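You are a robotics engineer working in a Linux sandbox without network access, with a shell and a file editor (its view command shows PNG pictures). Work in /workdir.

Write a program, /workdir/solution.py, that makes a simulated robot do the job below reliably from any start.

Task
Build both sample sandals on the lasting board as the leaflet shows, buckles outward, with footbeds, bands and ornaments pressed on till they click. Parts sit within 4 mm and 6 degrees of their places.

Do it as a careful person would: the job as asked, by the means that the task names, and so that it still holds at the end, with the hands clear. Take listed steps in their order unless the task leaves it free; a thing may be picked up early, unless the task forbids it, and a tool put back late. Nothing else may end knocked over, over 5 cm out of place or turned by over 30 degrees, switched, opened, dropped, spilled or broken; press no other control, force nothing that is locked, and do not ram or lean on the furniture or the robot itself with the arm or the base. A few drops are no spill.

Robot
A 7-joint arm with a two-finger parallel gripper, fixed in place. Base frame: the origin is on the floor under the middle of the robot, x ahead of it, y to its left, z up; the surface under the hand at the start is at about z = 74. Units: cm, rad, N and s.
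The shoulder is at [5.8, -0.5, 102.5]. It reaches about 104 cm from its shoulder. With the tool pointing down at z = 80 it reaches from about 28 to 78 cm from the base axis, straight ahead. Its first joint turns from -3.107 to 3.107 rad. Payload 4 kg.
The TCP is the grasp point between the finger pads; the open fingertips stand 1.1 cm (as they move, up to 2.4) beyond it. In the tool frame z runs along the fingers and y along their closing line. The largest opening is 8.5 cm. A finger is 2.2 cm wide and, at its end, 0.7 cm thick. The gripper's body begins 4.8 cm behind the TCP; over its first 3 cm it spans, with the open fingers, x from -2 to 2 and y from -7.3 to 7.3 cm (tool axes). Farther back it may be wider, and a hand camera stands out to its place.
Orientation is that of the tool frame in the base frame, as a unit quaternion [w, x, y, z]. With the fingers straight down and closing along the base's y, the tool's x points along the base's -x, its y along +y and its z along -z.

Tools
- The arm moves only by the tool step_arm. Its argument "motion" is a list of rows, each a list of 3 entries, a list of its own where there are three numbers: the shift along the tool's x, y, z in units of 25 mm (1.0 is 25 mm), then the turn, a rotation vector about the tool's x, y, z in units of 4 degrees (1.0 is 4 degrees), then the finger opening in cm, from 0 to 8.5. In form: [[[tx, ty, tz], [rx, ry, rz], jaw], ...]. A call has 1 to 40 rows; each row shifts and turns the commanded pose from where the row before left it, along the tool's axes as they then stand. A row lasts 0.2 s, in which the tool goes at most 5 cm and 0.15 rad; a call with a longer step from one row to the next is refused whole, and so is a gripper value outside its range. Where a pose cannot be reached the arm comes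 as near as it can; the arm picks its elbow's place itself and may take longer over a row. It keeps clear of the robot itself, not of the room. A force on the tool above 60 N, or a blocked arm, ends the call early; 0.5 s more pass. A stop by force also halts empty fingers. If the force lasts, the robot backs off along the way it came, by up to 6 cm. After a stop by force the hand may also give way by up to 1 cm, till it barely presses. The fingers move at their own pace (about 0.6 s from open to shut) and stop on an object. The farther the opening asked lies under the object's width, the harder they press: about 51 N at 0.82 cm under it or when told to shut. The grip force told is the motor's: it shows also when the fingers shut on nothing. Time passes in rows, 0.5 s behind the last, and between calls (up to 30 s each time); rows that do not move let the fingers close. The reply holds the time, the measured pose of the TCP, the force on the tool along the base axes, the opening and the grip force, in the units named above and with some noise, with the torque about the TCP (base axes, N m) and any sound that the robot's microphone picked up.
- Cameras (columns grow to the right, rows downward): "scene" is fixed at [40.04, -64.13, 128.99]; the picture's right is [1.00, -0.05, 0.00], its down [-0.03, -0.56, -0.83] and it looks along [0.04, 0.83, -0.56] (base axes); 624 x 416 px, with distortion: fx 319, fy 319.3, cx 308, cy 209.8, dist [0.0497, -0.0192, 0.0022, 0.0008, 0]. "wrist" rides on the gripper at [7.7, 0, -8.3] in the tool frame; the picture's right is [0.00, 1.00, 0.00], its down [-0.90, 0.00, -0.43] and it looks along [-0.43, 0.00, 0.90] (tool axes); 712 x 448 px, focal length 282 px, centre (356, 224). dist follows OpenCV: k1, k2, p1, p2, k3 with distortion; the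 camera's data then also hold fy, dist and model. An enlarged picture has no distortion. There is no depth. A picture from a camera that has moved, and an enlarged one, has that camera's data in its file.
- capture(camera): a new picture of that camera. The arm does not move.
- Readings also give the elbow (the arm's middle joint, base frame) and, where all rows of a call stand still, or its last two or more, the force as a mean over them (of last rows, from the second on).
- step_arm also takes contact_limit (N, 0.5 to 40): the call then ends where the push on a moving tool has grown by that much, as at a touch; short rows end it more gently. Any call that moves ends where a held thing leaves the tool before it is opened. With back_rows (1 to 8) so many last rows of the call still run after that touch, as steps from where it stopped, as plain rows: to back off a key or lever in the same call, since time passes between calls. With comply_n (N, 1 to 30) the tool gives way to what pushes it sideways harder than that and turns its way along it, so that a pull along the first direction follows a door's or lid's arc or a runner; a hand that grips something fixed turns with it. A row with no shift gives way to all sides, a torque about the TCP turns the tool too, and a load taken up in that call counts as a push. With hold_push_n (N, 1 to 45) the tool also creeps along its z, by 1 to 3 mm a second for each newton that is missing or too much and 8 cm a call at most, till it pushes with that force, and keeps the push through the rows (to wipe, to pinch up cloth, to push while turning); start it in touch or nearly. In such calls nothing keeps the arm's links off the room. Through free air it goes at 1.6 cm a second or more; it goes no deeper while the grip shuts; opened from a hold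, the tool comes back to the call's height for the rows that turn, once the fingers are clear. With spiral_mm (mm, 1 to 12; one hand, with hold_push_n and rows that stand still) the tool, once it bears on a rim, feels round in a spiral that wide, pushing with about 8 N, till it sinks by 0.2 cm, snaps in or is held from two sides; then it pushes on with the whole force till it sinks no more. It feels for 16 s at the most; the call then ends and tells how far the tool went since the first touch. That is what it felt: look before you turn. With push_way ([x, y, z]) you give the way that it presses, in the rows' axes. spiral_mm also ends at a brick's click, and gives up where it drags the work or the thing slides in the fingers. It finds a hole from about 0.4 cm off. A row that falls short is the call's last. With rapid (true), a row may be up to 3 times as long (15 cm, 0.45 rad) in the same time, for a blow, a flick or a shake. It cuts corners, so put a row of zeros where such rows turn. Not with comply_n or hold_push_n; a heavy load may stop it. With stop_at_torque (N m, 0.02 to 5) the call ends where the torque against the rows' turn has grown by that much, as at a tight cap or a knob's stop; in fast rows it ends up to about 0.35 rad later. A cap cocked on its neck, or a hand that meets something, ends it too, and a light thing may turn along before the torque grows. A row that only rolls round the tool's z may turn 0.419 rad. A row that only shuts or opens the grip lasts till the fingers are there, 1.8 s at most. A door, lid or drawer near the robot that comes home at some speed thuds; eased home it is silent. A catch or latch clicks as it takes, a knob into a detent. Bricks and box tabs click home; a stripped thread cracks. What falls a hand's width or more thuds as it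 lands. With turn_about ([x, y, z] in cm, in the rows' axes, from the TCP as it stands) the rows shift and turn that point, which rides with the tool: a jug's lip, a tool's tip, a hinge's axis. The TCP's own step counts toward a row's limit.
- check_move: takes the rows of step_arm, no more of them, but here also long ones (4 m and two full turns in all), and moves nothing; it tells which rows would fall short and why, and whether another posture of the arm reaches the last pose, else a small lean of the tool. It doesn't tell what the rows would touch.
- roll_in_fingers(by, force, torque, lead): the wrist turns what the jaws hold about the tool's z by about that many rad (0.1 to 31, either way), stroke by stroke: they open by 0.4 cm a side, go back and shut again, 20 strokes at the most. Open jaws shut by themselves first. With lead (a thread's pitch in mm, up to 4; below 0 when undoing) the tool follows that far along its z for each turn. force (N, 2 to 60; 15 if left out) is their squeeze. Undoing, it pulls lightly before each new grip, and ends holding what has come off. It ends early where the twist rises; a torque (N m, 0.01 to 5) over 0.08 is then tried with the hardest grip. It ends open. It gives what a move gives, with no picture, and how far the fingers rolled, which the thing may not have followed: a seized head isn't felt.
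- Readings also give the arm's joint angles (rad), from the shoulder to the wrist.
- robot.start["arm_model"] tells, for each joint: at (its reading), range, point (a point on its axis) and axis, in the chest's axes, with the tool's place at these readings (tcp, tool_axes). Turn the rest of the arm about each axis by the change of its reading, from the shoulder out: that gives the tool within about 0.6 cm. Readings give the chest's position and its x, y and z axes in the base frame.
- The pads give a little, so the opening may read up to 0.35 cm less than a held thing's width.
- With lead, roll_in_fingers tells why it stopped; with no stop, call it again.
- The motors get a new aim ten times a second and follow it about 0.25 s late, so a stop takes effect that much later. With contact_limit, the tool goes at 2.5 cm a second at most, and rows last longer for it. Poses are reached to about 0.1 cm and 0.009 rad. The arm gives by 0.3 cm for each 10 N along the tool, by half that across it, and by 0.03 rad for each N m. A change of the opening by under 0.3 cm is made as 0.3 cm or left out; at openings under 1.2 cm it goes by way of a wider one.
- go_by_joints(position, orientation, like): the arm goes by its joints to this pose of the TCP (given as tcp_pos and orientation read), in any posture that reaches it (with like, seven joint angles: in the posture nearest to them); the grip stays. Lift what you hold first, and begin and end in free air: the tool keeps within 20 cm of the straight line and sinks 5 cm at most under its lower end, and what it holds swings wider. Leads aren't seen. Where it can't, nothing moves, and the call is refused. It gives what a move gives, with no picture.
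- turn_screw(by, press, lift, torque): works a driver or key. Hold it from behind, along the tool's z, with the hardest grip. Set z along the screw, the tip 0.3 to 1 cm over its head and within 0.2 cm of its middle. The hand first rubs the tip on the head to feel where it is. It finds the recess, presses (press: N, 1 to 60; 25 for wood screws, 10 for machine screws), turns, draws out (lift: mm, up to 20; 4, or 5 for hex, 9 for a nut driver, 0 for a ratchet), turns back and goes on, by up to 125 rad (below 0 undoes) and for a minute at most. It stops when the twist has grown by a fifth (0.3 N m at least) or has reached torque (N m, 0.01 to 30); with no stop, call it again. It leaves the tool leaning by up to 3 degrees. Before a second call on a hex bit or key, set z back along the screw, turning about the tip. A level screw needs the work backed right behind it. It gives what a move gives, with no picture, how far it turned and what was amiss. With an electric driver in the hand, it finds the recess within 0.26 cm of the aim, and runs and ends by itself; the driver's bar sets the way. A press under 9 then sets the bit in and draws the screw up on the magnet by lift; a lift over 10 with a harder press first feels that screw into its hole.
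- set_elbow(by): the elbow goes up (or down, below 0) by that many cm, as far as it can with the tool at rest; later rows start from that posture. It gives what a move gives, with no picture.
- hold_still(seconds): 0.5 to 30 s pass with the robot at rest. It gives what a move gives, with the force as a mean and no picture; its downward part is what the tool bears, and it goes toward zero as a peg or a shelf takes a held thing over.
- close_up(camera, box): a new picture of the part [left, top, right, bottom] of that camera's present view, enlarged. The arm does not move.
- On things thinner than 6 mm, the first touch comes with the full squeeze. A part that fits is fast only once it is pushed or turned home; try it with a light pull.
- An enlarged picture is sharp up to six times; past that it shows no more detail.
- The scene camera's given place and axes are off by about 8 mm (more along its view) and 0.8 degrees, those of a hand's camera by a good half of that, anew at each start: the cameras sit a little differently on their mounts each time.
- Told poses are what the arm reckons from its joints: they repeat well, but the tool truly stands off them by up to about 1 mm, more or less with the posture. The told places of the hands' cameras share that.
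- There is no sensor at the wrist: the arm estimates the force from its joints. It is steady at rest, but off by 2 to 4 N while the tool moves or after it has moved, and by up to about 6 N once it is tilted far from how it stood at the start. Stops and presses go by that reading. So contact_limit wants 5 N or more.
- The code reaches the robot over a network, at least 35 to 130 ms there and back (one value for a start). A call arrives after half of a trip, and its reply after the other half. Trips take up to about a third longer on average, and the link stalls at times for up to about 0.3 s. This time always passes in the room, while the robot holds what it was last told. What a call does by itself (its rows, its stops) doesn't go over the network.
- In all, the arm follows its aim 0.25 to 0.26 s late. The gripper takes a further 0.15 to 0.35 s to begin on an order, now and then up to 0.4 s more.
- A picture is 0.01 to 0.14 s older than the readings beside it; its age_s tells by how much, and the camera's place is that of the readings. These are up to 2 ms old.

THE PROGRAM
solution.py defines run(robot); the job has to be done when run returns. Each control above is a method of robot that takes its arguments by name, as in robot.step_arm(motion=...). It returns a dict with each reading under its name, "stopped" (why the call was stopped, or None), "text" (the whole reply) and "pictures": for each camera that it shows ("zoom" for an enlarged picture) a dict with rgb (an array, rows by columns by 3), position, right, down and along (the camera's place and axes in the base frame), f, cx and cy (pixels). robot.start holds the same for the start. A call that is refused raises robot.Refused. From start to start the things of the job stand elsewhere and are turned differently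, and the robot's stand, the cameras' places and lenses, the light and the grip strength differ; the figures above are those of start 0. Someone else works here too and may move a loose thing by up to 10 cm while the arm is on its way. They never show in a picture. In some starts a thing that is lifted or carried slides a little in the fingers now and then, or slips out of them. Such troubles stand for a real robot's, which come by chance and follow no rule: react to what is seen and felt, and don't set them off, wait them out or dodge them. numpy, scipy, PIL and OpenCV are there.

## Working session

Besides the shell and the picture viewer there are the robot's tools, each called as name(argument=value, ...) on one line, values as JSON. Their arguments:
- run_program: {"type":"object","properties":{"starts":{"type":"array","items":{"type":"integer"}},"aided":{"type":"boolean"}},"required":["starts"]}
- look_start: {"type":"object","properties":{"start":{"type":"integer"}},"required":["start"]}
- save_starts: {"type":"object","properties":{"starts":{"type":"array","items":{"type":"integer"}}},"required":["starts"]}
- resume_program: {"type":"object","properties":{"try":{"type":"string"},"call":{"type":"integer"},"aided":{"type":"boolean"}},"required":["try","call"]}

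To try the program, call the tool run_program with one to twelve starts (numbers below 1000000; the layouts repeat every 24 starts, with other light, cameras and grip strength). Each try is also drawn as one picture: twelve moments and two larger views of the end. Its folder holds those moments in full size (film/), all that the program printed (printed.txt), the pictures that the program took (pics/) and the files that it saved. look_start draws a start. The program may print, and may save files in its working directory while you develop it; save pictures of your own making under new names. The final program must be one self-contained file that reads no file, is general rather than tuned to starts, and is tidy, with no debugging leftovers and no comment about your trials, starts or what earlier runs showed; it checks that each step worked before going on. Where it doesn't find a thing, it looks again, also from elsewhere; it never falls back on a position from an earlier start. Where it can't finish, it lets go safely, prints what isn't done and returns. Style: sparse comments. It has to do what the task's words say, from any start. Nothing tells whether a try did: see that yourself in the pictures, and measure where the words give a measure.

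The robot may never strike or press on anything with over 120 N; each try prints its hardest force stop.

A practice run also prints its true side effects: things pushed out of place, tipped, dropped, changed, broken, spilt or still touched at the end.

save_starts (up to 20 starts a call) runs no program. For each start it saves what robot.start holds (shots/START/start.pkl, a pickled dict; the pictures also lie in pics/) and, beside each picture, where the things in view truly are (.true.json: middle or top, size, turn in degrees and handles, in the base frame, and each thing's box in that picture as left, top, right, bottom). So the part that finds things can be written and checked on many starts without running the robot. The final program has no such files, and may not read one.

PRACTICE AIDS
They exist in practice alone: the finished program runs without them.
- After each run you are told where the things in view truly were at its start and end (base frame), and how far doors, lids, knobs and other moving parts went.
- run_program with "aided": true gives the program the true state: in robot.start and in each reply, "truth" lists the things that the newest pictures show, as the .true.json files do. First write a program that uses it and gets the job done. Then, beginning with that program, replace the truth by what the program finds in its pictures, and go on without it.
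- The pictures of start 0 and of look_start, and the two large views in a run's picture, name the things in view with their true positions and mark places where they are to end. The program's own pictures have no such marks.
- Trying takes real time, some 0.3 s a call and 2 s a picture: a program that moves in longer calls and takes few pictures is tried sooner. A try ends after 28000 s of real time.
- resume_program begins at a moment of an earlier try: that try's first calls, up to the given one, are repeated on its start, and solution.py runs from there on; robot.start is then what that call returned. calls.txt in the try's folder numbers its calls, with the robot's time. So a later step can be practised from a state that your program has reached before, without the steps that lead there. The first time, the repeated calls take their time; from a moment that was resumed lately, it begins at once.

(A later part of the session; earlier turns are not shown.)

```bash
cd /workdir; cat src/a_head.py src/b_shapes.py src/c_view.py src/d_parts.py
```

```text
"""Builds the two sample sandals on the lasting board. Units: cm, rad, N."""
import contextlib
import copy
import functools
import itertools

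import cv2
import numpy as np
from scipy.optimize import least_squares
from scipy.sparse.csgraph import dijkstra
from scipy.spatial import KDTree
from scipy.spatial.transform import Rotation

X, Y, Z = np.eye(3)
TABLE = 74.0


def turn(axis, angle):
    vectors = np.multiply.outer(angle, axis)
    return Rotation.from_rotvec(vectors.reshape(-1, 3)).as_matrix().reshape(np.shape(angle) + (3, 3))


def pose(R=np.eye(3), p=(0, 0, 0)):
    T = np.zeros(np.broadcast_shapes(np.shape(R)[:-2], np.shape(p)[:-1]) + (4, 4))
    T[..., :3, :3], T[..., :3, 3], T[..., 3, 3] = R, p, 1
    return T


def shift(x=0.0, y=0.0, z=0.0):
    return pose(p=(x, y, z))


def planar(x, y, yaw, z=TABLE):
    return pose(turn(Z, yaw), (x, y, z))


def twist(v):
    return pose(Rotation.from_rotvec(v[3:]).as_matrix(), v[:3])


def untwist(T):
    return np.r_[T[:3, 3], Rotation.from_matrix(T[:3, :3]).as_rotvec()]


def inv(T):
    R = np.swapaxes(T[..., :3, :3], -1, -2)
    return pose(R, -(R @ T[..., :3, 3:])[..., 0])


def apply(T, points):
    return points @ T[:3, :3].T + T[:3, 3]


def unit(v):
    return v / (np.linalg.norm(v, axis=-1, keepdims=True) + 1e-12)


def heading(v):
    return np.arctan2(v[1], v[0])


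def apart(A, B):
    v = untwist(inv(A) @ B)
    return np.linalg.norm(v[:3]), np.linalg.norm(v[3:])


def grid(*axes):
    return np.stack(np.meshgrid(*axes, indexing='ij'), -1).reshape(-1, len(axes))


class Trouble(Exception):
    """A step did not work."""


# ---------------------------------------------------------------- shapes

class Shape:
    """Edge samples and solids of a thing, in its own frame."""

    def __init__(self):
        self.points = self.tangents = self.faces_a = self.faces_b = np.zeros((0, 3))
        self.smooth = np.zeros(0, bool)
        self.marks = np.zeros(0, bool)
        self.solids = []
        self.hulls = []

    def add_edges(self, points, tangents, face_a, face_b, smooth=False, mark=False):
        def more(old, new):
            return np.concatenate([old, np.broadcast_to(new, (len(points),) + old.shape[1:])])
        self.points, self.tangents = more(self.points, points), more(self.tangents, tangents)
        self.faces_a, self.faces_b = more(self.faces_a, face_a), more(self.faces_b, face_b)
        self.smooth, self.marks = more(self.smooth, smooth), more(self.marks, mark)

    def add_mark(self, outline, z, step):
        """A drawn line, or the rim of a hole, on a top face."""
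        points, tangents = resample(outline, step)
        self.add_edges(points + z * Z, tangents, Z, Z, mark=True)

    def add_prism(self, outline, low, high, step, frame=np.eye(4), mark=False):
        R = frame[:3, :3]
        points, tangents = resample(outline, step)
        outward = np.cross(tangents, Z)
        for z, face in ((low, -Z), (high, Z)):
            self.add_edges(apply(frame, points + z * Z), tangents @ R.T, R @ face, outward @ R.T, mark=mark)
        corners = np.c_[outline, np.zeros(len(outline))]
        after = np.cross(unit(np.roll(corners, -1, 0) - corners), Z)
        before = np.roll(after, 1, 0)
        bend = np.cross(before, after)[:, 2]
        keep = bend > 1e-3
        count = int(np.ceil((high - low) / step))
        for z in low + (np.arange(count) + 0.5) * (high - low) / count:
            self.add_edges(apply(frame, corners[keep] + z * Z), R @ Z, before[keep] @ R.T, after[keep] @ R.T,
                           smooth=bend[keep] < 0.9, mark=mark)
        origin = outline.min(0) - 0.1
        raster = np.zeros(tuple(np.ceil((outline.max(0) + 0.1 - origin) * 50).astype(int)[::-1]), np.uint8)
        cv2.fillPoly(raster, [np.round((outline - origin) * 50 - 0.5).astype(np.int32)], 1)
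        self.solids.append((inv(frame), origin, cv2.erode(raster, np.ones((3, 3))), low, high))
        self.hulls.append([apply(frame, corners + z * Z) for z in (low, high)])

    def squeezed(self, held, share):
        """The shape as it looks when the fingers have squeezed it to a share of its width."""
        squeeze = inv(held) @ np.diag([1, share, 1, 1]) @ held
        shape = copy.copy(self)
        shape.points, shape.tangents = apply(squeeze, self.points), self.tangents @ squeeze[:3, :3].T
        shape.solids = [(frame @ np.linalg.inv(squeeze), *rest) for frame, *rest in self.solids]
        return shape

    def contains(self, points):
        inside = np.zeros(points.shape[:-1], bool)
        for frame, origin, raster, low, high in self.solids:
            q = apply(frame, points)
            cell = np.clip(((q[..., :2] - origin) * 50).astype(int), 0, np.array(raster.shape[::-1]) - 1)
            inside |= (raster[cell[..., 1], cell[..., 0]] > 0) & (q[..., 2] > low + 0.02) & (q[..., 2] < high - 0.02)
        return inside


def resample(outline, step):
    ring = np.c_[np.vstack([outline, outline[:1]]), np.zeros(len(outline) + 1)]
    run = np.r_[0, np.cumsum(np.linalg.norm(np.diff(ring, axis=0), axis=1))]
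    count = max(8, int(run[-1] / step))
    at = (np.arange(count) + 0.5) * run[-1] / count
    side = np.searchsorted(run, at) - 1
    tangents = unit(ring[side + 1] - ring[side])
    return ring[side] + tangents * (at - run[side])[:, None], tangents


def circle(radius, x=0.0, y=0.0, count=32):
    angle = np.arange(count) * 2 * np.pi / count
    return np.c_[x + radius * np.cos(angle), y + radius * np.sin(angle)]


def rectangle(length, width, x=0.0, y=0.0):
    return np.array([[-1, -1], [1, -1], [1, 1], [-1, 1]]) * [length / 2, width / 2] + [x, y]


def grown(outline, by):
    along = unit(np.roll(outline, -1, 0) - np.roll(outline, 1, 0))
    return outline + by * np.c_[along[:, 1], -along[:, 0]]


def sided(outline, side):
    return outline if side > 0 else outline[::-1] * [1, -1]


def hull_of(points):
    return cv2.convexHull(points[:, :2].astype(np.float32))[:, 0].astype(float)


def drawn(outlines, shape):
    image = np.zeros(shape, np.uint8)
    for outline in outlines:
        cv2.fillPoly(image, [(outline * 16 + 0.5).astype(np.int32)], 1, shift=4)
    return image


def swollen(mask, radius):
    size = 2 * int(round(radius)) + 1
    return cv2.dilate(mask.astype(np.uint8), cv2.getStructuringElement(cv2.MORPH_ELLIPSE, (size, size))) > 0


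# ---------------------------------------------------------------- seeing

def fingertip(gap):
    """How far the fingertips stand beyond the TCP."""
    return np.sqrt(5.7 ** 2 - (gap / 2 - 0.54) ** 2) - 3.23


def hand_boxes(gap):
    """Middles and half sizes of fingers, links and palm, in the tool frame."""
    tip, boxes = fingertip(gap), [[0, 0, -8.7, 2.0, 3.8, 3.4], [0, 0, -8.3, 1.3, 5.9 + gap / 6, 2.7]]
    for side in (-1, 1):
        boxes += [[0, side * (gap / 2 + 0.37), tip - 0.7, 1.1, 0.37, 0.7],
                  [0, side * (gap / 2 + 0.67), tip - 2.7, 1.1, 0.67, 1.3],
                  [0, side * (gap / 2 + 1.5), tip - 5.6, 2.0, 1.6, 1.7]]
    return np.array(boxes)


def behind_hand(eye, points, gap):
    rays = points - eye + 1e-9
    hidden = np.zeros(points.shape[:-1], bool)
    for box in hand_boxes(gap):
        a, b = ((box[:3] + s * (box[3:] + 0.15) - eye) / rays for s in (-1, 1))
        enter, leave = np.minimum(a, b).max(-1), np.maximum(a, b).min(-1)
        hidden |= (enter < leave) & (leave > 0) & (enter < 1)
    return hidden


def told_camera(picture):
    u, _, vt = np.linalg.svd(np.column_stack([picture['right'], picture['down'], picture['along']]))
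    return pose(u @ vt, picture['position'])


class View:
    """A picture of the wrist camera."""

    def __init__(self, picture, tool, correction, gap):
        self.told, self.tool, self.gap = told_camera(picture), tool, gap
        self.camera = self.told @ correction
        self.f, self.centre = picture['f'], np.array([picture['cx'], picture['cy']], float)
        self.rgb = cv2.GaussianBlur(np.asarray(picture['rgb'], np.float32), (0, 0), 0.7)
        self.size = np.array(self.rgb.shape[1::-1])

    def project(self, points, camera=None):
        camera = self.camera if camera is None else camera
        q = (points - camera[:3, 3]) @ camera[:3, :3]
        return self.f * q[..., :2] / np.maximum(q[..., 2:], 0.1) + self.centre

    def sample(self, pixels, image=None):
        at = (pixels - 0.5).astype(np.float32)
        return cv2.remap(self.rgb if image is None else image, at[..., 0], at[..., 1], cv2.INTER_LINEAR,
                         borderMode=cv2.BORDER_REPLICATE)

    def shows(self, points):
        """Which points are in the picture and not behind the hand."""
        pixels = self.project(points)
        to_tool = inv(self.tool)
        return (((pixels > 4) & (pixels < self.size - 4)).all(-1)
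                & ~behind_hand(apply(to_tool, self.camera[:3, 3]), apply(to_tool, points), self.gap))

    def visible_edges(self, shape, T, others=()):
        eye = apply(inv(T), self.camera[:3, 3]) - shape.points
        front_a, front_b = (shape.faces_a * eye).sum(1) > 0, (shape.faces_b * eye).sum(1) > 0
        index = np.flatnonzero(np.where(shape.smooth, front_a != front_b, front_a | front_b))
        points = apply(T, shape.points[index])
        shown = self.shows(points)
        index, points = index[shown], points[shown]
        rays = points[:, None] + unit(self.camera[:3, 3] - points)[:, None] * np.arange(0.1, 8, 0.12)[:, None]
        hidden = np.zeros(len(index), bool)
        for solid, place in [(shape, T), *others]:
            hidden |= solid.contains(apply(inv(place), rays)).any(1)
        return index[~hidden]


class Edges:
    """What a view shows across each visible edge sample of a shape near the pose T."""

    def __init__(self, view, shape, T, reach, others=()):
        self.view, self.index = view, view.visible_edges(shape, T, others)
        if len(self.index) < 12:
            raise Trouble('too little of the thing is in view')
        self.points, self.marks = shape.points[self.index], shape.marks[self.index]
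        world = apply(T, self.points)
        self.pixels = view.project(world)
        along = unit(view.project(world + 0.01 * shape.tangents[self.index] @ T[:3, :3].T) - self.pixels)
        self.normals = np.c_[along[:, 1], -along[:, 0]]
        self.scale = view.f / np.linalg.norm(world.mean(0) - view.camera[:3, 3])
        half = int(np.ceil(reach * self.scale)) + 4
        self.offsets = np.arange(-half, half + 0.1, 0.5)
        line = self.pixels[:, None] + self.offsets[:, None] * self.normals[:, None]
        colour = sum(view.sample(line + s * along[:, None]) for s in (-1.5, 0, 1.5)) / 3
        self.slope = np.linalg.norm(np.gradient(colour, 0.5, axis=1), axis=2)
        light = cv2.blur(colour.mean(2), (9, 1)) + 30
        self.strength = self.slope / light
        s = self.strength
        self.peaks = np.zeros(s.shape, bool)
        self.peaks[:, 1:-1] = ((self.slope[:, 1:-1] >= self.slope[:, :-2]) & (self.slope[:, 1:-1] > self.slope[:, 2:])
                               & (s[:, 1:-1] > 0.035) & (self.slope[:, 1:-1] > 2.5))

    def moved(self, T, camera=None):
        """How far each sample lies across its edge at another pose, in pixels."""
        return ((self.view.project(apply(T, self.points), camera) - self.pixels) * self.normals).sum(1)

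    def scores(self, moves, blur):
        """Support by the picture for each row of moves."""
        ridge = np.where(self.peaks, self.strength / (self.strength + 0.06), 0).astype(np.float32)
        ridge = cv2.dilate(ridge, np.ones((1, 2 * int(blur * self.scale) + 1)))
        ridge = cv2.GaussianBlur(ridge, (0, 1), max(1.5, blur * self.scale), sigmaY=0.01)
        column = np.clip(np.round(2 * (moves - self.offsets[0])).astype(np.int32), 0, len(self.offsets) - 1)
        return ridge[np.arange(len(ridge)), column].sum(-1)

    def found(self, expected, spread):
        """The likeliest edge on each line, and its weight."""
        weight = self.strength / (self.strength + 0.15) * self.peaks
        weight = weight * np.exp(-0.5 * ((self.offsets - expected[:, None]) / spread) ** 2)
        row, j = np.arange(len(weight)), np.clip(weight.argmax(1), 1, len(self.offsets) - 2)
        a, b, c = (self.slope[row, j + k] for k in (-1, 0, 1))
        fine = np.clip((a - c) / (2 * (a - 2 * b + c) - 1e-6), -1, 1)
        return self.offsets[j] + 0.5 * fine, weight[row, j]


def derivative(function, count):
    zero = function(np.zeros(count))
    return np.column_stack([(function(step) - zero) * 1e4 for step in np.eye(count) * 1e-4])


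def fit(views, shape, guess, spread, frame=np.eye(4), others=(), search=True):
    """The pose that best matches the edges in the views, and the share of edges that were found.

    spread: how far the guess may be off along and about the axes of frame (given in the shape's axes).
    """
    spread, back = np.asarray(spread, float), inv(frame)
    lever = np.linalg.norm(apply(back, shape.points), axis=1).max()
    size = spread * [1, 1, 1, lever, lever, lever]
    free = np.argsort(-size)[:3]

    def at(v):
        return guess @ frame @ twist(v) @ back

    def slopes(edges, v):
        return derivative(lambda d: edges.moved(at(v + d)), 6)

    v = np.zeros(6)
    for share in (1.0, 0.25) if search else ():
        seen = [Edges(view, shape, at(v), share * size[free].sum(), others) for view in views]
        step = max(share * size.max() / 8, 0.03)
        trials = np.zeros((1, 6)) + grid(*(np.linspace(-1, 1, 2 * int(np.ceil(share * size[k] / step)) + 1)
                                           * share * spread[k] for k in free)) @ np.eye(6)[free]
        score = sum(e.scores(trials.astype(np.float32) @ slopes(e, v).T.astype(np.float32), step) for e in seen)
        v = v + trials[np.argmax(score * (1 - 0.03 * (((v + trials) / spread) ** 2).sum(1)))]
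    for reach in (0.12, 0.05):
        seen = [Edges(view, shape, at(v), 3 * reach, others) for view in views]
        for _ in range(5):
            H, g = np.diag(4 / spread ** 2), -4 * v / spread ** 2
            for e in seen:
                J, now = slopes(e, v), e.moved(at(v))
                target, weight = e.found(now, max(1.2, 0.6 * reach * e.scale))
                weight = weight / (1 + (target - now) ** 2) * 0.3
                H, g = H + J.T @ (J * weight[:, None]), g + J.T @ (weight * (target - now))
            v = v + np.linalg.solve(H, g)
    return at(v), support(views, shape, at(v), others)


def support(views, shape, T, others=(), marks=None):
    hits = []
    for view in views:
        e = Edges(view, shape, T, 0.1, others)
        target, weight = e.found(np.zeros(len(e.index)), 1.5)
        hit = (np.abs(target) < max(1.2, 0.04 * e.scale)) & (weight > 0.03)
        hits.append(hit if marks is None else hit[e.marks == marks])
    hits = np.concatenate(hits)
    return hits.sum() / max(len(hits), 6)


# ---------------------------------------------------------------- the parts
# Board and soles: x towards the heel, y towards the right sandal. Bands: x along the sole, z from the feet up.

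SOLE = np.array([
    (-10.99, -0.52), (-10.74, -1.41), (-10.49, -2), (-10.26, -2.36), (-9.98, -2.7), (-9.45, -3.1),
    (-8.51, -3.51), (-7.76, -3.69), (-4.51, -3.69), (-3.71, -3.6), (-1.95, -3.26), (-0.04, -2.76),
    (0.96, -2.61), (4.92, -2.62), (7.18, -2.8), (7.78, -2.79), (8.43, -2.69), (9.03, -2.54), (9.53, -2.37),
    (9.92, -2.14), (10.21, -1.89), (10.62, -1.36), (10.87, -0.72), (11, -0.18), (10.98, 0.22), (10.81, 0.86),
    (10.61, 1.37), (10.32, 1.76), (9.98, 2.07), (9.54, 2.34), (8.49, 2.68), (7.69, 2.81), (3.38, 2.92),
    (1.42, 3.05), (0.06, 3.21), (-0.98, 3.41), (-2.18, 3.58), (-3.94, 3.75), (-4.68, 3.78), (-5.62, 3.73),
    (-6.17, 3.65), (-7.67, 3.33), (-8.52, 3.01), (-9.51, 2.44), (-9.82, 2.22), (-10.2, 1.85), (-10.65, 1.21),
    (-10.97, 0.37)])
LEFT, RIGHT = -1, 1
BOARD_TOP, RECESS, SANDAL_Y = 2.0, 0.3, 5.2
THICKNESS = {'outsole': 0.7, 'midsole': 1.0, 'footbed': 1.0}
PEGS, PEG_TOP = (-5.0, 7.8), 2.2
SLOT_DEPTH, WALL, STUD = 0.6, 0.3, 0.55
# Place on the right footbed (x, y), half width, height and breadth.
BANDS = {'toe band': (-6.62, -0.18, 2.89, 3.3, 2.0),
         'buckle band': (-2.78, 0.18, 2.735, 4.29, 2.0),
         'instep band': (1.2, 0.2, 2.2, 5.29, 2.2)}
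ORNAMENTS = {'concho': 'instep band', 'flower': 'toe band'}
LEAFLET_WIDTH, LEAFLET_SIDE = 42.0, np.array([(0, 0), (-15.5, 26.5), (-16.5, 26.5), (-19.3, 0)])
ARCH_AXES = pose(np.array([[0, 0, 1], [1, 0, 0], [0, 1, 0]]))


def leaflet_shape():
    shape = Shape()
    run, rise = LEAFLET_SIDE[1]
    length = np.hypot(run, rise)
    shape.add_prism(rectangle(length, LEAFLET_WIDTH, -length / 2), -0.3, 0, 0.7, pose(turn(Y, np.arctan2(rise, -run))))
    return shape


def last_shape():
    shape = Shape()
    for start, scale, top in ((-12, (1, 1), 3.2), (-8.3, (0.95, 0.85), 4.5), (-5.3, (0.9, 0.7), 6), (-1.6, (0.85, 0.5), 7.8)):
        shape.add_prism(sided(SOLE[SOLE[:, 0] > start] * scale, LEFT), 0, top, 2.0)
    return shape


def recesses():
    return [sided(grown(SOLE, 0.17) + [0, SANDAL_Y], side) for side in (LEFT, RIGHT)]


def board_shape():
    corner = circle(1.0, count=24)
    corner = np.vstack([corner, corner[:1]])
    shape = Shape()
    shape.add_prism(np.vstack([corner[6 * k:6 * k + 7] + np.multiply(signs, (11.4, 9.42)) for k, signs
                               in enumerate([(1, 1), (-1, 1), (-1, -1), (1, -1)])]), 0, BOARD_TOP, 0.5)
    for outline in recesses():
        shape.add_mark(outline, BOARD_TOP, 0.5)
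    return shape


def sole_shape(kind, side):
    shape = Shape()
    shape.add_prism(sided(SOLE, side), 0, THICKNESS[kind] - 0.08, 0.35)
    if kind == 'outsole':
        for x in PEGS:
            shape.add_prism(circle(0.35, x, count=12), THICKNESS[kind], PEG_TOP, 0.25, mark=True)
    if kind == 'midsole':
        for x in PEGS:
            shape.add_mark(circle(0.455, x), THICKNESS[kind] - 0.12, 0.2)
    if kind == 'footbed':
        for x, y, half, _, breadth in BANDS.values():
            for leg in (-half, half):
                shape.add_mark(rectangle(breadth + 0.17, 0.47, x, side * y + leg), THICKNESS[kind] - 0.03, 0.2)
    return shape


def band_shape(kind):
    _, _, half, height, breadth = BANDS[kind]
    angle = np.linspace(0, np.pi, 41)
    radius = (np.abs(np.cos(angle)) ** 2.8 + np.sin(angle) ** 2.8) ** (-1 / 2.8)
    arch = np.c_[half * radius * np.cos(angle), SLOT_DEPTH + (height - SLOT_DEPTH) * radius * np.sin(angle)]
    arch = np.vstack([(half, 0), arch, (-half, 0)])
    along = unit(np.gradient(arch, axis=0))
    out = np.c_[along[:, 1], -along[:, 0]] * WALL / 2
    shape = Shape()
    shape.add_prism(np.vstack([arch + out, (arch - out)[::-1]]), -breadth / 2, breadth / 2, 0.2, ARCH_AXES)
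    if kind == 'buckle band':
        frame = pose(turn(X, np.radians(-52)), (0, 2.26, 3.61))
        shape.add_prism(rectangle(1.8, 2.1), -0.06, 0.14, 0.2, frame, mark=True)
    else:
        shape.add_prism(circle(0.225, count=12), 0, STUD - 0.05, 0.15, shift(z=height + WALL / 2), mark=True)
    return shape


def ornament_shape(kind):
    shape = Shape()
    if kind == 'concho':
        shape.add_prism(circle(1.2), 0, 0.65, 0.12)
    else:
        angle = np.arange(96) * 2 * np.pi / 96
        shape.add_prism(circle(1.0, count=96) * (1.058 + 0.294 * np.abs(np.cos(4 * angle)))[:, None], 0, 0.7, 0.12)
        shape.add_mark(circle(0.5), 0.82, 0.12)
    return shape


def lying(kind, up):
    """A band on one of its rims, with its middle over the origin."""
    _, _, _, height, breadth = BANDS[kind]
    return shift(z=breadth / 2) @ pose(turn(Y, -up * np.pi / 2)) @ shift(z=-height / 2)


def finger_grasps(x, z, lean, yaw, y, width):
    """Tool poses in a part's frame, with the camera on either side.

    The fingers close along y, their tips are centred on (x, z), and the hand leans from z towards x.
    """
    for flip in (0, np.pi):
        R = turn(Z, yaw) @ turn(Y, lean) @ pointing_down(flip)
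        yield pose(R, np.array([x, y, z]) - fingertip(width - 0.2) * R[:, 2]), width


def pinch_point(lean):
    """Where the middle of the fingertips lies from their lowest corner, when that bears near a given spot."""
    return -np.clip(2 * lean, -0.7, 0.7) * np.cos(lean), 1.1 * abs(np.sin(lean))


def sole_grasps(kind, side):
    points = resample(sided(SOLE, side), 0.1)[0]
    for x, lean in itertools.product((2.6, 4.6, -5.4, 7.4), np.radians(range(-56, 57, 7))):
        near = points[np.abs(points[:, 0] - x) < 0.8]
        lines = [np.polyfit(near[near[:, 1] * s > 0, 0] - x, near[near[:, 1] * s > 0, 1], 1) for s in (-1, 1)]
        slope, y = np.mean(lines, 0)
        dx, dz = pinch_point(lean)
        for grasp, width in finger_grasps(x + dx, 0.14 + dz, lean, slope, y, lines[1][1] - lines[0][1]):
            yield grasp, width, 0.08 * abs(x - 1) + lean ** 2


def band_grasps(kind):
    _, _, half, _, breadth = BANDS[kind]
    for lean in np.radians(range(-146, 147, 4)):
        if abs(lean) > 1.1 and round(np.degrees(lean)) % 12 not in (2, 10):
            continue
        dx, dz = pinch_point(lean)
        z = SLOT_DEPTH + 0.25 + dz if abs(lean) < 1.1 else 1.45
        spots = [dx] * int(abs(lean) < 0.9) + [np.sign(lean) * (0.16 - breadth / 2 + 1.1 * abs(np.cos(lean)))] * int(abs(lean) > 0.45)
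        for x in spots:
            for grasp, width in finger_grasps(x, z, lean, 0, 0, 2 * half + WALL):
                yield grasp, width, 0.4 * abs(x - dx) * (abs(lean) < 1.1)


def ornament_grasps(kind):
    for yaw, lean in itertools.product(np.radians(range(0, 360, 45 if kind == 'flower' else 15)),
                                       np.radians(range(0, 57, 7))):
        dx, dz = pinch_point(lean)
        for grasp, width in finger_grasps(0, 0.14 + dz, lean, yaw, 0, 2.7 if kind == 'flower' else 2.4):
            yield shift(*turn(Z, yaw) @ X * dx) @ grasp, width, lean ** 2


class Part:
    """A part of one sandal: its shape, how it rests and is held, where it is, and where it belongs on its base."""

    def __init__(self, kind, side, base):
        self.kind, self.side, self.base = kind, side, base
        self.name = f"{'left' if side == LEFT else 'right'} {kind}"
        self.pose, self.done, self.clicked = None, False, False
        self.clicks = kind not in ('outsole', 'midsole')
        self.rests, turns = [np.eye(4)], 1
        if kind in THICKNESS:
            self.shape, grasps = sole_shape(kind, side), sole_grasps(kind, side)
            self.seat = shift(z=THICKNESS[base.kind]) if base else shift(0, side * SANDAL_Y, BOARD_TOP - RECESS)
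            self.depth = PEG_TOP - sum(THICKNESS[below.kind] for below in self.bases()) if base else RECESS
            self.top = np.array([1.4, 0, THICKNESS[kind]])
        elif kind in BANDS:
            self.shape, grasps = band_shape(kind), band_grasps(kind)
            x, y, _, height, _ = BANDS[kind]
            self.seat = planar(x, side * y, np.pi * (side == LEFT), THICKNESS['footbed'] - SLOT_DEPTH)
            self.depth, self.top = SLOT_DEPTH, (height + WALL / 2) * Z
            turns = 1 if kind == 'buckle band' else 2
            self.rests += [lying(kind, 1), lying(kind, -1)][:3 - turns]
        else:
            self.shape, grasps = ornament_shape(kind), ornament_grasps(kind)
            self.seat, self.depth, self.top = shift(*base.top), STUD, 0.9 * Z
            turns = 8 if kind == 'flower' else 24
        self.symmetries = pose(turn(Z, np.arange(turns) * 2 * np.pi / turns))
        self.grasps, self.widths, self.costs = map(np.array, zip(*grasps))
        self.twins = KDTree(self.grasps.reshape(-1, 16)).query(
            (self.symmetries[:, None] @ self.grasps).reshape(turns, -1, 16))[1]
        self.points = np.vstack([ring for hull in self.shape.hulls for ring in hull])

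    def bases(self):
        return [self.base, *self.base.bases()] if self.base else []


def make_parts():
    """All parts, in the order in which the leaflet puts them on."""
    parts = {}
    order = [('outsole', None), ('midsole', 'outsole'), ('footbed', 'midsole'), ('instep band', 'footbed'),
             ('buckle band', 'footbed'), ('toe band', 'footbed'), *ORNAMENTS.items()]
    for (kind, base), side in itertools.product(order, (LEFT, RIGHT)):
        parts[kind, side] = Part(kind, side, parts.get((base, side)))
    return list(parts.values())
```

```bash
cd /workdir; cat src/e_arm.py src/f_room.py src/g_eyes.py
```

```text
# ---------------------------------------------------------------- the arm

SHOULDER = np.array([6.0, 0.0, 102.48])
UPPER, FORE, HAND = 42.08, 31.44, 30.95
HALF_TURN = np.diag([-1.0, -1.0, 1.0])
OPEN = 8.5
GIVE = np.array([0.02, 0.02, 0.06])  # cm for each N


def pointing_down(yaw, pitch=0.0):
    """Tool axes with the camera's side towards yaw and the fingers leaning that way by pitch."""
    return turn(Z, yaw) @ np.diag([1.0, -1.0, -1.0]) @ turn(Y, pitch)


def joints_for(T):
    """Joint angles with the elbow up, and how far they keep from their limits (below 0: out of reach)."""
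    R = T[..., :3, :3]
    d = T[..., :3, 3] - HAND * R[..., 2] - SHOULDER
    q1 = np.arctan2(d[..., 1], d[..., 0])
    q4 = np.arccos(np.clip(((d ** 2).sum(-1) - UPPER ** 2 - FORE ** 2) / (2 * UPPER * FORE), -1, 1))
    q2 = (np.arctan2(np.hypot(d[..., 0], d[..., 1]), d[..., 2])
          - np.arctan2(FORE * np.sin(q4), UPPER + FORE * np.cos(q4)))
    M = np.swapaxes(turn(Z, q1) @ turn(Y, q2 + q4), -1, -2) @ R @ HALF_TURN
    sign = np.where(np.abs(np.arctan2(M[..., 1, 2], M[..., 0, 2])) < 2.3, 1, -1)
    q5 = -np.arctan2(sign * M[..., 1, 2], sign * M[..., 0, 2])
    q6 = sign * np.arccos(np.clip(M[..., 2, 2], -1, 1))
    q7 = -np.arctan2(sign * M[..., 2, 1], -sign * M[..., 2, 0])
    slack = np.min([q4 - 0.3, 2.4 - q4, 1.95 - np.abs(q6), np.abs(q6) - 0.12, 2.85 - np.abs(q7), 2.8 - np.abs(q1)], 0)
    return np.stack([q1, q2, 0 * q1, q4, q5, q6, q7], -1), slack


def links(q):
    """Elbow, wrist and tool pose at the joint angles q."""
    R = turn(Z, q[..., 0]) @ turn(Y, q[..., 1])
    elbow = SHOULDER + UPPER * R[..., 2]
    R = R @ turn(Z, -q[..., 2]) @ turn(Y, q[..., 3])
    wrist = elbow + FORE * R[..., 2]
    R = R @ turn(Z, -q[..., 4]) @ turn(Y, q[..., 5]) @ turn(Z, -q[..., 6]) @ HALF_TURN
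    return elbow, wrist, pose(R, wrist + HAND * R[..., 2])


def tool_pose(reply):
    return pose(Rotation.from_quat(np.roll(reply['orientation'], -1)).as_matrix(), reply['tcp_pos'])


class Arm:
    """The robot's controls, with the latest readings and the pose last asked for."""

    def __init__(self, robot):
        self.robot, self.jaw, self.clicks, self.unloaded = robot, OPEN, 0, np.zeros(3)
        self.note(robot.start, tool_pose(robot.start))

    def note(self, reply, aim):
        self.tool, self.joints = tool_pose(reply), np.array(reply['joint angles'])
        self.force, self.gap = np.array(reply['contact_force']), reply['finger_gap']
        self.stopped = reply['stopped']
        self.aim = self.tool if self.stopped else aim
        self.clicks += reply['text'].partition('heard:')[2].count('snap')
        return self.stopped

    def glide(self, target=None, jaw=None, step=2.0, rest=0, **options):
        """Goes straight to target in rows of at most step; returns why it stopped early, if it did."""
        target = self.aim if target is None else target
        self.jaw = self.jaw if jaw is None else jaw
        whole = untwist(inv(self.aim) @ target)
        count = int(np.clip(np.ceil(max(np.linalg.norm(whole[:3]) / step, np.linalg.norm(whole[3:]) / 0.08)),
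                            1, 40 - rest))
        poses = [twist(whole * k / count) for k in range(count + 1)]
        moves = [untwist(inv(a) @ b) for a, b in zip(poses, poses[1:])] + [np.zeros(6)] * rest
        rows = [[(v[:3] / 2.5).tolist(), (np.degrees(v[3:]) / 4).tolist(), float(self.jaw)] for v in moves]
        start = self.aim
        if self.note(self.robot.step_arm(motion=rows, **options), target) and 'as far along' in self.stopped:
            done = apply(inv(start), self.tool[:3, 3]) @ whole[:3] / (whole[:3] @ whole[:3] + 1e-6)
            self.aim = start @ twist(whole * np.clip(done, 0, 1))
        return self.stopped

    def grip(self, jaw):
        return self.glide(jaw=float(np.clip(jaw, 0, OPEN)), rest=2)

    def move(self, target, **options):
        if self.glide(target, **options):
            raise Trouble(f'the arm {self.stopped}')

    def touch(self, target, step=0.15):
        """Goes slowly towards target until something is felt."""
        self.unloaded = self.force
        if self.glide(target, step=step, contact_limit=6) and 'as was asked' not in self.stopped:
            raise Trouble(f'the arm {self.stopped}')

    def press(self, limit, floor):
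        """Pushes straight down, harder while nothing gives, until it clicks or the TCP is at floor; then eases off."""
        clicks, level, first, force = self.clicks, self.aim[:3, :3], self.tool[:3, :3], min(12, limit)
        for _ in range(14):
            height, missing = self.tool[2, 3], force * Z - (self.force - self.unloaded)
            if height < floor or self.clicks > clicks or (force == limit and missing[2] < 2):
                break
            self.glide(pose(first @ self.tool[:3, :3].T @ self.aim[:3, :3],
                            self.aim[:3, 3] - np.clip(missing * GIVE, -0.7, 0.7)), step=0.25, rest=1)
            if self.stopped:
                break
            if height - self.tool[2, 3] < 0.15:
                force = min(force + 7, limit)
        self.glide(pose(level, self.tool[:3, 3]), step=1.0)

    def swing(self, joints):
        target = links(joints)[2]
        orientation = np.roll(Rotation.from_matrix(target[:3, :3]).as_quat(), 1)
        try:
            reply = self.robot.go_by_joints(position=target[:3, 3].tolist(), orientation=orientation.tolist(),
                                            like=joints.tolist())
        except self.robot.Refused as refusal:
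            raise Trouble(f'the arm refused a move: {refusal}') from None
        return self.note(reply, target)


# ---------------------------------------------------------------- keeping clear

CELL, EXTENT = 0.2, 125.0
MAST = np.array([-5.0, 16.0])


def box_points(box, step):
    middle, half = box[:3], box[3:]
    points = grid(*(np.linspace(-1, 1, int(np.ceil(2 * h / step)) + 1) for h in half))
    return middle + points[(np.abs(points) == 1).sum(1) >= 2] * half


@functools.lru_cache(None)
def hand_points(gap):
    """Points over the hand in the tool frame, and how far each keeps above things."""
    boxes = hand_boxes(gap)
    fingers = np.vstack([box_points(box, 0.75) for box in boxes[[2, 3, 5, 6]]])
    housings = np.array([[8.3, 0, -9.7, 1.7, 1.3, 1.8], [-2.8, 0, -11, 2.8, 1.9, 2.5], [3.9, 0, -15.8, 3.9, 4.7, 1.8]])
    body = [box_points(box, 1.6) for box in [*boxes[[0, 1, 4, 7]], *housings]]
    body = np.vstack(body + [np.c_[circle(4.0, count=12), np.full(12, z)] for z in (-10, -14, -18)])
    return np.vstack([fingers, body]), np.r_[np.full(len(fingers), 0.03), np.full(len(body), 0.5)]


def cells(points):
    return np.clip(((points[..., :2] + EXTENT) / CELL).astype(np.int32), 0, int(2 * EXTENT / CELL) - 1)


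class Room:
    """What stands about: heights over the table, the leaflet, the scene camera and the robot's mast."""

    def __init__(self, camera, leaflet=None, level=TABLE):
        self.camera, self.leaflet = camera, leaflet
        self.heights = np.full((int(2 * EXTENT / CELL),) * 2, level, np.float32)

    def add(self, shape, T, margin=0.25):
        for low, high in shape.hulls:
            low, high = apply(T, low), apply(T, high)
            upright = abs(unit(high[0] - low[0])[2]) > 0.99
            self.fill(low[:, :2] if upright else hull_of(np.vstack([low, high])), max(*low[:, 2], *high[:, 2]), margin)

    def fill(self, outline, top, margin):
        corners = (outline + EXTENT) / CELL - 0.5
        low = np.maximum(corners.min(0) - margin / CELL - 1, 0).astype(int)
        high = (corners.max(0) + margin / CELL + 3).astype(int)
        patch = self.heights[low[1]:high[1], low[0]:high[0]]
        patch[swollen(drawn([corners - low], patch.shape), margin / CELL) & (patch < top)] = top

    def height(self, points):
        at = cells(points)
        return self.heights[at[..., 1], at[..., 0]]

    def to_leaflet(self, points):
        """Distance from the leaflet, or a little less."""
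        if self.leaflet is None:
            return np.full(points.shape[:-1], 99.0)
        q = apply(inv(self.leaflet), points)
        along = unit(np.diff(LEAFLET_SIDE, axis=0))
        out = np.c_[along[:, 1], -along[:, 0]]
        across = (q[..., ::2] @ out.T - (LEAFLET_SIDE[:-1] * out).sum(1)).max(-1)
        return np.hypot(np.maximum(across, 0), np.maximum(np.abs(q[..., 1]) - LEAFLET_WIDTH / 2, 0))

    def to_tall_things(self, points):
        return np.min([self.to_leaflet(points), np.linalg.norm(points - self.camera, axis=-1) - 4,
                       np.linalg.norm(points[..., :2] - MAST, axis=-1) - 4], 0)

    def arm_clearance(self, joints):
        elbow, wrist, tool = links(joints)
        palm = tool[..., :3, 3] - 12 * tool[..., :3, 2]
        clearance = np.inf
        for a, b, radius in ((SHOULDER + 0 * elbow, elbow, 4.7), (elbow, wrist, 4.6), (wrist, palm, 4.2)):
            axis = a[..., None, :] + np.linspace(0, 1, 18)[:, None] * (b - a)[..., None, :]
            clearance = np.minimum(clearance, self.to_tall_things(axis).min(-1) - radius)
        return np.minimum(clearance, (axis[..., 2] - self.height(axis)).min(-1) - 8)

    def hand_clearance(self, tools, gap, load=None):
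        """Height to spare over things, and distance from the leaflet and the camera."""
        points, keep = hand_points(round(gap, 1))
        if load is not None:
            points, keep = np.vstack([points, load]), np.r_[keep, np.zeros(len(load))]
        over, beside = np.zeros((2, len(tools)))
        for k in range(0, len(tools), 500):
            world = points @ np.swapaxes(tools[k:k + 500, :3, :3], 1, 2) + tools[k:k + 500, None, :3, 3]
            over[k:k + 500] = (world[..., 2] - self.height(world) - keep).min(1)
            beside[k:k + 500] = self.to_tall_things(world).min(1)
        return over, beside

    def allows(self, tools, gap, load=None, over=0.0):
        """Which of the tool poses the arm reaches without touching anything."""
        joints, slack = joints_for(tools)
        good = slack > 0
        if good.any():
            good[good] = self.arm_clearance(joints[good]) > 1.0
        if good.any():
            above, beside = self.hand_clearance(tools[good], gap, load)
            good[good] = (above > over) & (beside > 1.0)
        return good

    def passable(self, start, goal, gap, load):
        """Whether the joints can go evenly from start to goal with room to spare."""
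        count = int(np.abs(goal - start).max() / 0.04 + np.abs(goal - start)[:4].max() / 0.015) + 3
        joints = np.linspace(start, goal, count)
        tools = links(joints)[2]
        moved = np.abs(joints - start).max(1), np.abs(joints - goal).max(1)
        ease = np.clip(np.minimum(*moved) / 0.15, 0, 1)
        for free, wanted in zip((self.arm_clearance(joints), *self.hand_clearance(tools, gap, load)), (1.8, 1.5, 1.8)):
            ends = np.where(moved[0] < moved[1], free[0], free[-1]) - 0.15
            if (free < np.minimum(ends, wanted) * (1 - ease) + wanted * ease).any():
                return False
        return True

    def route(self, start, goal, gap, load=None):
        """Postures to pass through on the way to goal."""
        def above(joints):
            tool = links(joints)[2]
            inward = unit((SHOULDER - tool[:3, 3]) * [1, 1, 0])
            for up, back in [(5, 0), (5, 4), (11, 0), (11, 8), (20, 0), (20, 12), (34, 5), (34, 18)]:
                raised, slack = joints_for(shift(*(up * Z + back * inward)) @ tool)
                if slack > -0.1:
                    yield raised
            for lift in (0.12, 0.3, 0.55):
                yield joints - lift * np.eye(7)[1]

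        stops = [start, goal, *above(start), *above(goal)]
        for stop in stops[2:]:
            stops += [np.r_[stop[:6], end[6]] for end in (start, goal) if abs(end[6] - stop[6]) > 0.5]
        places = links(np.array(stops))[2][:, :3, 3]
        costs = (12 + np.linalg.norm(places[:, None] - places, axis=2)
                 + 4 * np.abs(np.array(stops)[:, None] - stops).max(2))
        checked = set()
        while True:
            before = dijkstra(costs, indices=0, return_predecessors=True)[1]
            if before[1] < 0:
                raise Trouble('there is no free way for the arm')
            path = [1]
            while path[0] != 0:
                path.insert(0, before[path[0]])
            for leg in zip(path, path[1:]):
                if leg not in checked and not self.passable(stops[leg[0]], stops[leg[1]], gap, load):
                    costs[leg] = np.inf
                    break
                checked.add(leg)
            else:
                return [hop for a, b in zip(path, path[1:]) for hop in hops(stops[a], stops[b])]


def hops(start, goal):
    """Splits a move of the joints into pieces in which the tool keeps near a straight line."""
    places = links(np.linspace(start, goal, 11))[2][:, :3, 3]
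    bulge = np.linalg.norm(places - np.linspace(places[0], places[-1], 11), axis=1).max()
    if bulge < 9 and places[:, 2].min() > places[[0, -1], 2].min() - 2.5:
        return [goal]
    middle = (start + goal) / 2
    return hops(start, middle) + hops(middle, goal)


# ---------------------------------------------------------------- taking pictures

class Eyes:
    """The wrist camera: where to look from, and how it really sits on the hand."""

    def __init__(self, arm):
        self.arm, self.correction = arm, np.eye(4)
        self.lens = arm.robot.start['pictures']['wrist']
        self.size = np.array(self.lens['rgb'].shape[1::-1])
        self.mounts = [inv(arm.tool) @ told_camera(self.lens)]

    def mount(self):
        first = self.mounts[0]
        return first @ twist(np.median([untwist(inv(first) @ m) for m in self.mounts], 0))

    def pixels(self, points):
        """Where points, given in the tool frame, appear in the whole picture."""
        q = apply(inv(self.mount() @ self.correction), points)
        return self.lens['f'] * q[..., :2] / np.maximum(q[..., 2:], 0.1) + [self.lens['cx'], self.lens['cy']]

    def look(self, points=None):
        """A picture from here, enlarged on the points if there are any."""
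        robot, zoom = self.arm.robot, 1
        if points is not None:
            pixels = np.clip(self.pixels(apply(inv(self.arm.tool), points)), 0, self.size)
            low, high = pixels.min(0), pixels.max(0)
            zoom = min(5, *(self.size / (high - low + 1)))
        if zoom < 1.1:
            picture = robot.capture(camera='wrist')['pictures']['wrist']
        else:
            half = self.size / zoom / 2
            middle = np.clip((low + high) / 2, half, self.size - half)
            box = np.round(np.r_[middle - half, middle + half]).astype(int)
            picture = robot.close_up(camera='wrist', box=box.tolist())['pictures']['zoom']
        self.mounts.append(inv(self.arm.tool) @ told_camera(picture))
        return View(picture, told_camera(picture) @ inv(self.mount()), self.correction, self.arm.gap)

    def viewpoint(self, room, points, distance, yaw=None, avoid=()):
        """A tool pose that shows the points from about that distance and, as far as may be, from above."""
        middle, mount = (points.min(0) + points.max(0)) / 2, self.mount()
        yaws, pitch, row, far = grid(np.radians(range(0, 360, 15)), np.radians(range(-30, 51, 10)),
                                     (-0.45, -0.25, 0.0), (1, 1.25, 1.6)).T
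        R = pointing_down(yaws, pitch)
        rays = (R @ mount[:3, :3] @ unit(np.c_[0 * row, row, 1 + 0 * row])[..., None])[..., 0]
        eyes = middle - distance * far[:, None] * rays
        tools = pose(R, eyes - R @ mount[:3, 3])
        joints, slack = joints_for(tools)
        keep = (slack > 0) & (rays[:, 2] < -0.6)
        tools, joints, rays, eyes, yaws, far = (a[keep] for a in (tools, joints, rays, eyes, yaws, far))
        local = (points - tools[:, None, :3, 3]) @ tools[:, :3, :3]
        pixels = self.pixels(local)
        hidden = behind_hand(mount[:3, 3], local, self.arm.gap) | ((pixels < 10) | (pixels > self.size - 10)).any(-1)
        for share in (0.1, 0.2, 0.35, 0.5, 0.7):
            hidden |= room.to_leaflet(points + share * (eyes[:, None] - points)) <= 0
        cost = (10 * hidden.mean(1) + 4 * (1 + rays[:, 2]) + 1.5 * (far - 1)
                + 0.15 * np.abs(joints - self.arm.joints).max(1))
        if yaw is not None:
            cost += 1 - np.cos(yaws - yaw)
        for view in avoid:
            cost += 3 * np.exp(-np.linalg.norm(eyes - view.camera[:3, 3], axis=1) / 6)
        for some in np.array_split(np.argsort(cost), len(cost) // 100 + 1):
            good = some[room.allows(tools[some], self.arm.gap, over=2.0)]
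            if len(good):
                return tools[good[0]]
        raise Trouble('there is no place to look from')

    def calibrate(self, views, shape, places):
        """Finds the camera's correction from views of one level thing; returns that thing's pose."""
        seen = [Edges(view, shape, place, 0.15) for view, place in zip(views, places)]
        found = [e.found(np.zeros(len(e.index)), 1.5) for e in seen]
        guess = planar(*places[0][:2, 3], heading(places[0][:, 0]))
        spread = np.array([0.5] * 3 + [0.01] * 3 + [9, 9, 0.05, 0.001, 0.001, 9])

        def misses(v):
            parts = [(e.moved(guess @ twist(v[6:]), e.view.told @ twist(v[:6])) - target) * np.sqrt(weight) / e.scale
                     for e, (target, weight) in zip(seen, found)]
            return np.concatenate(parts + [0.05 * v / spread])

        v = least_squares(misses, np.zeros(12), loss='soft_l1', f_scale=0.05).x
        self.correction = twist(v[:6])
        for view in views:
            view.camera = view.told @ self.correction
        return guess @ twist(v[6:])
```

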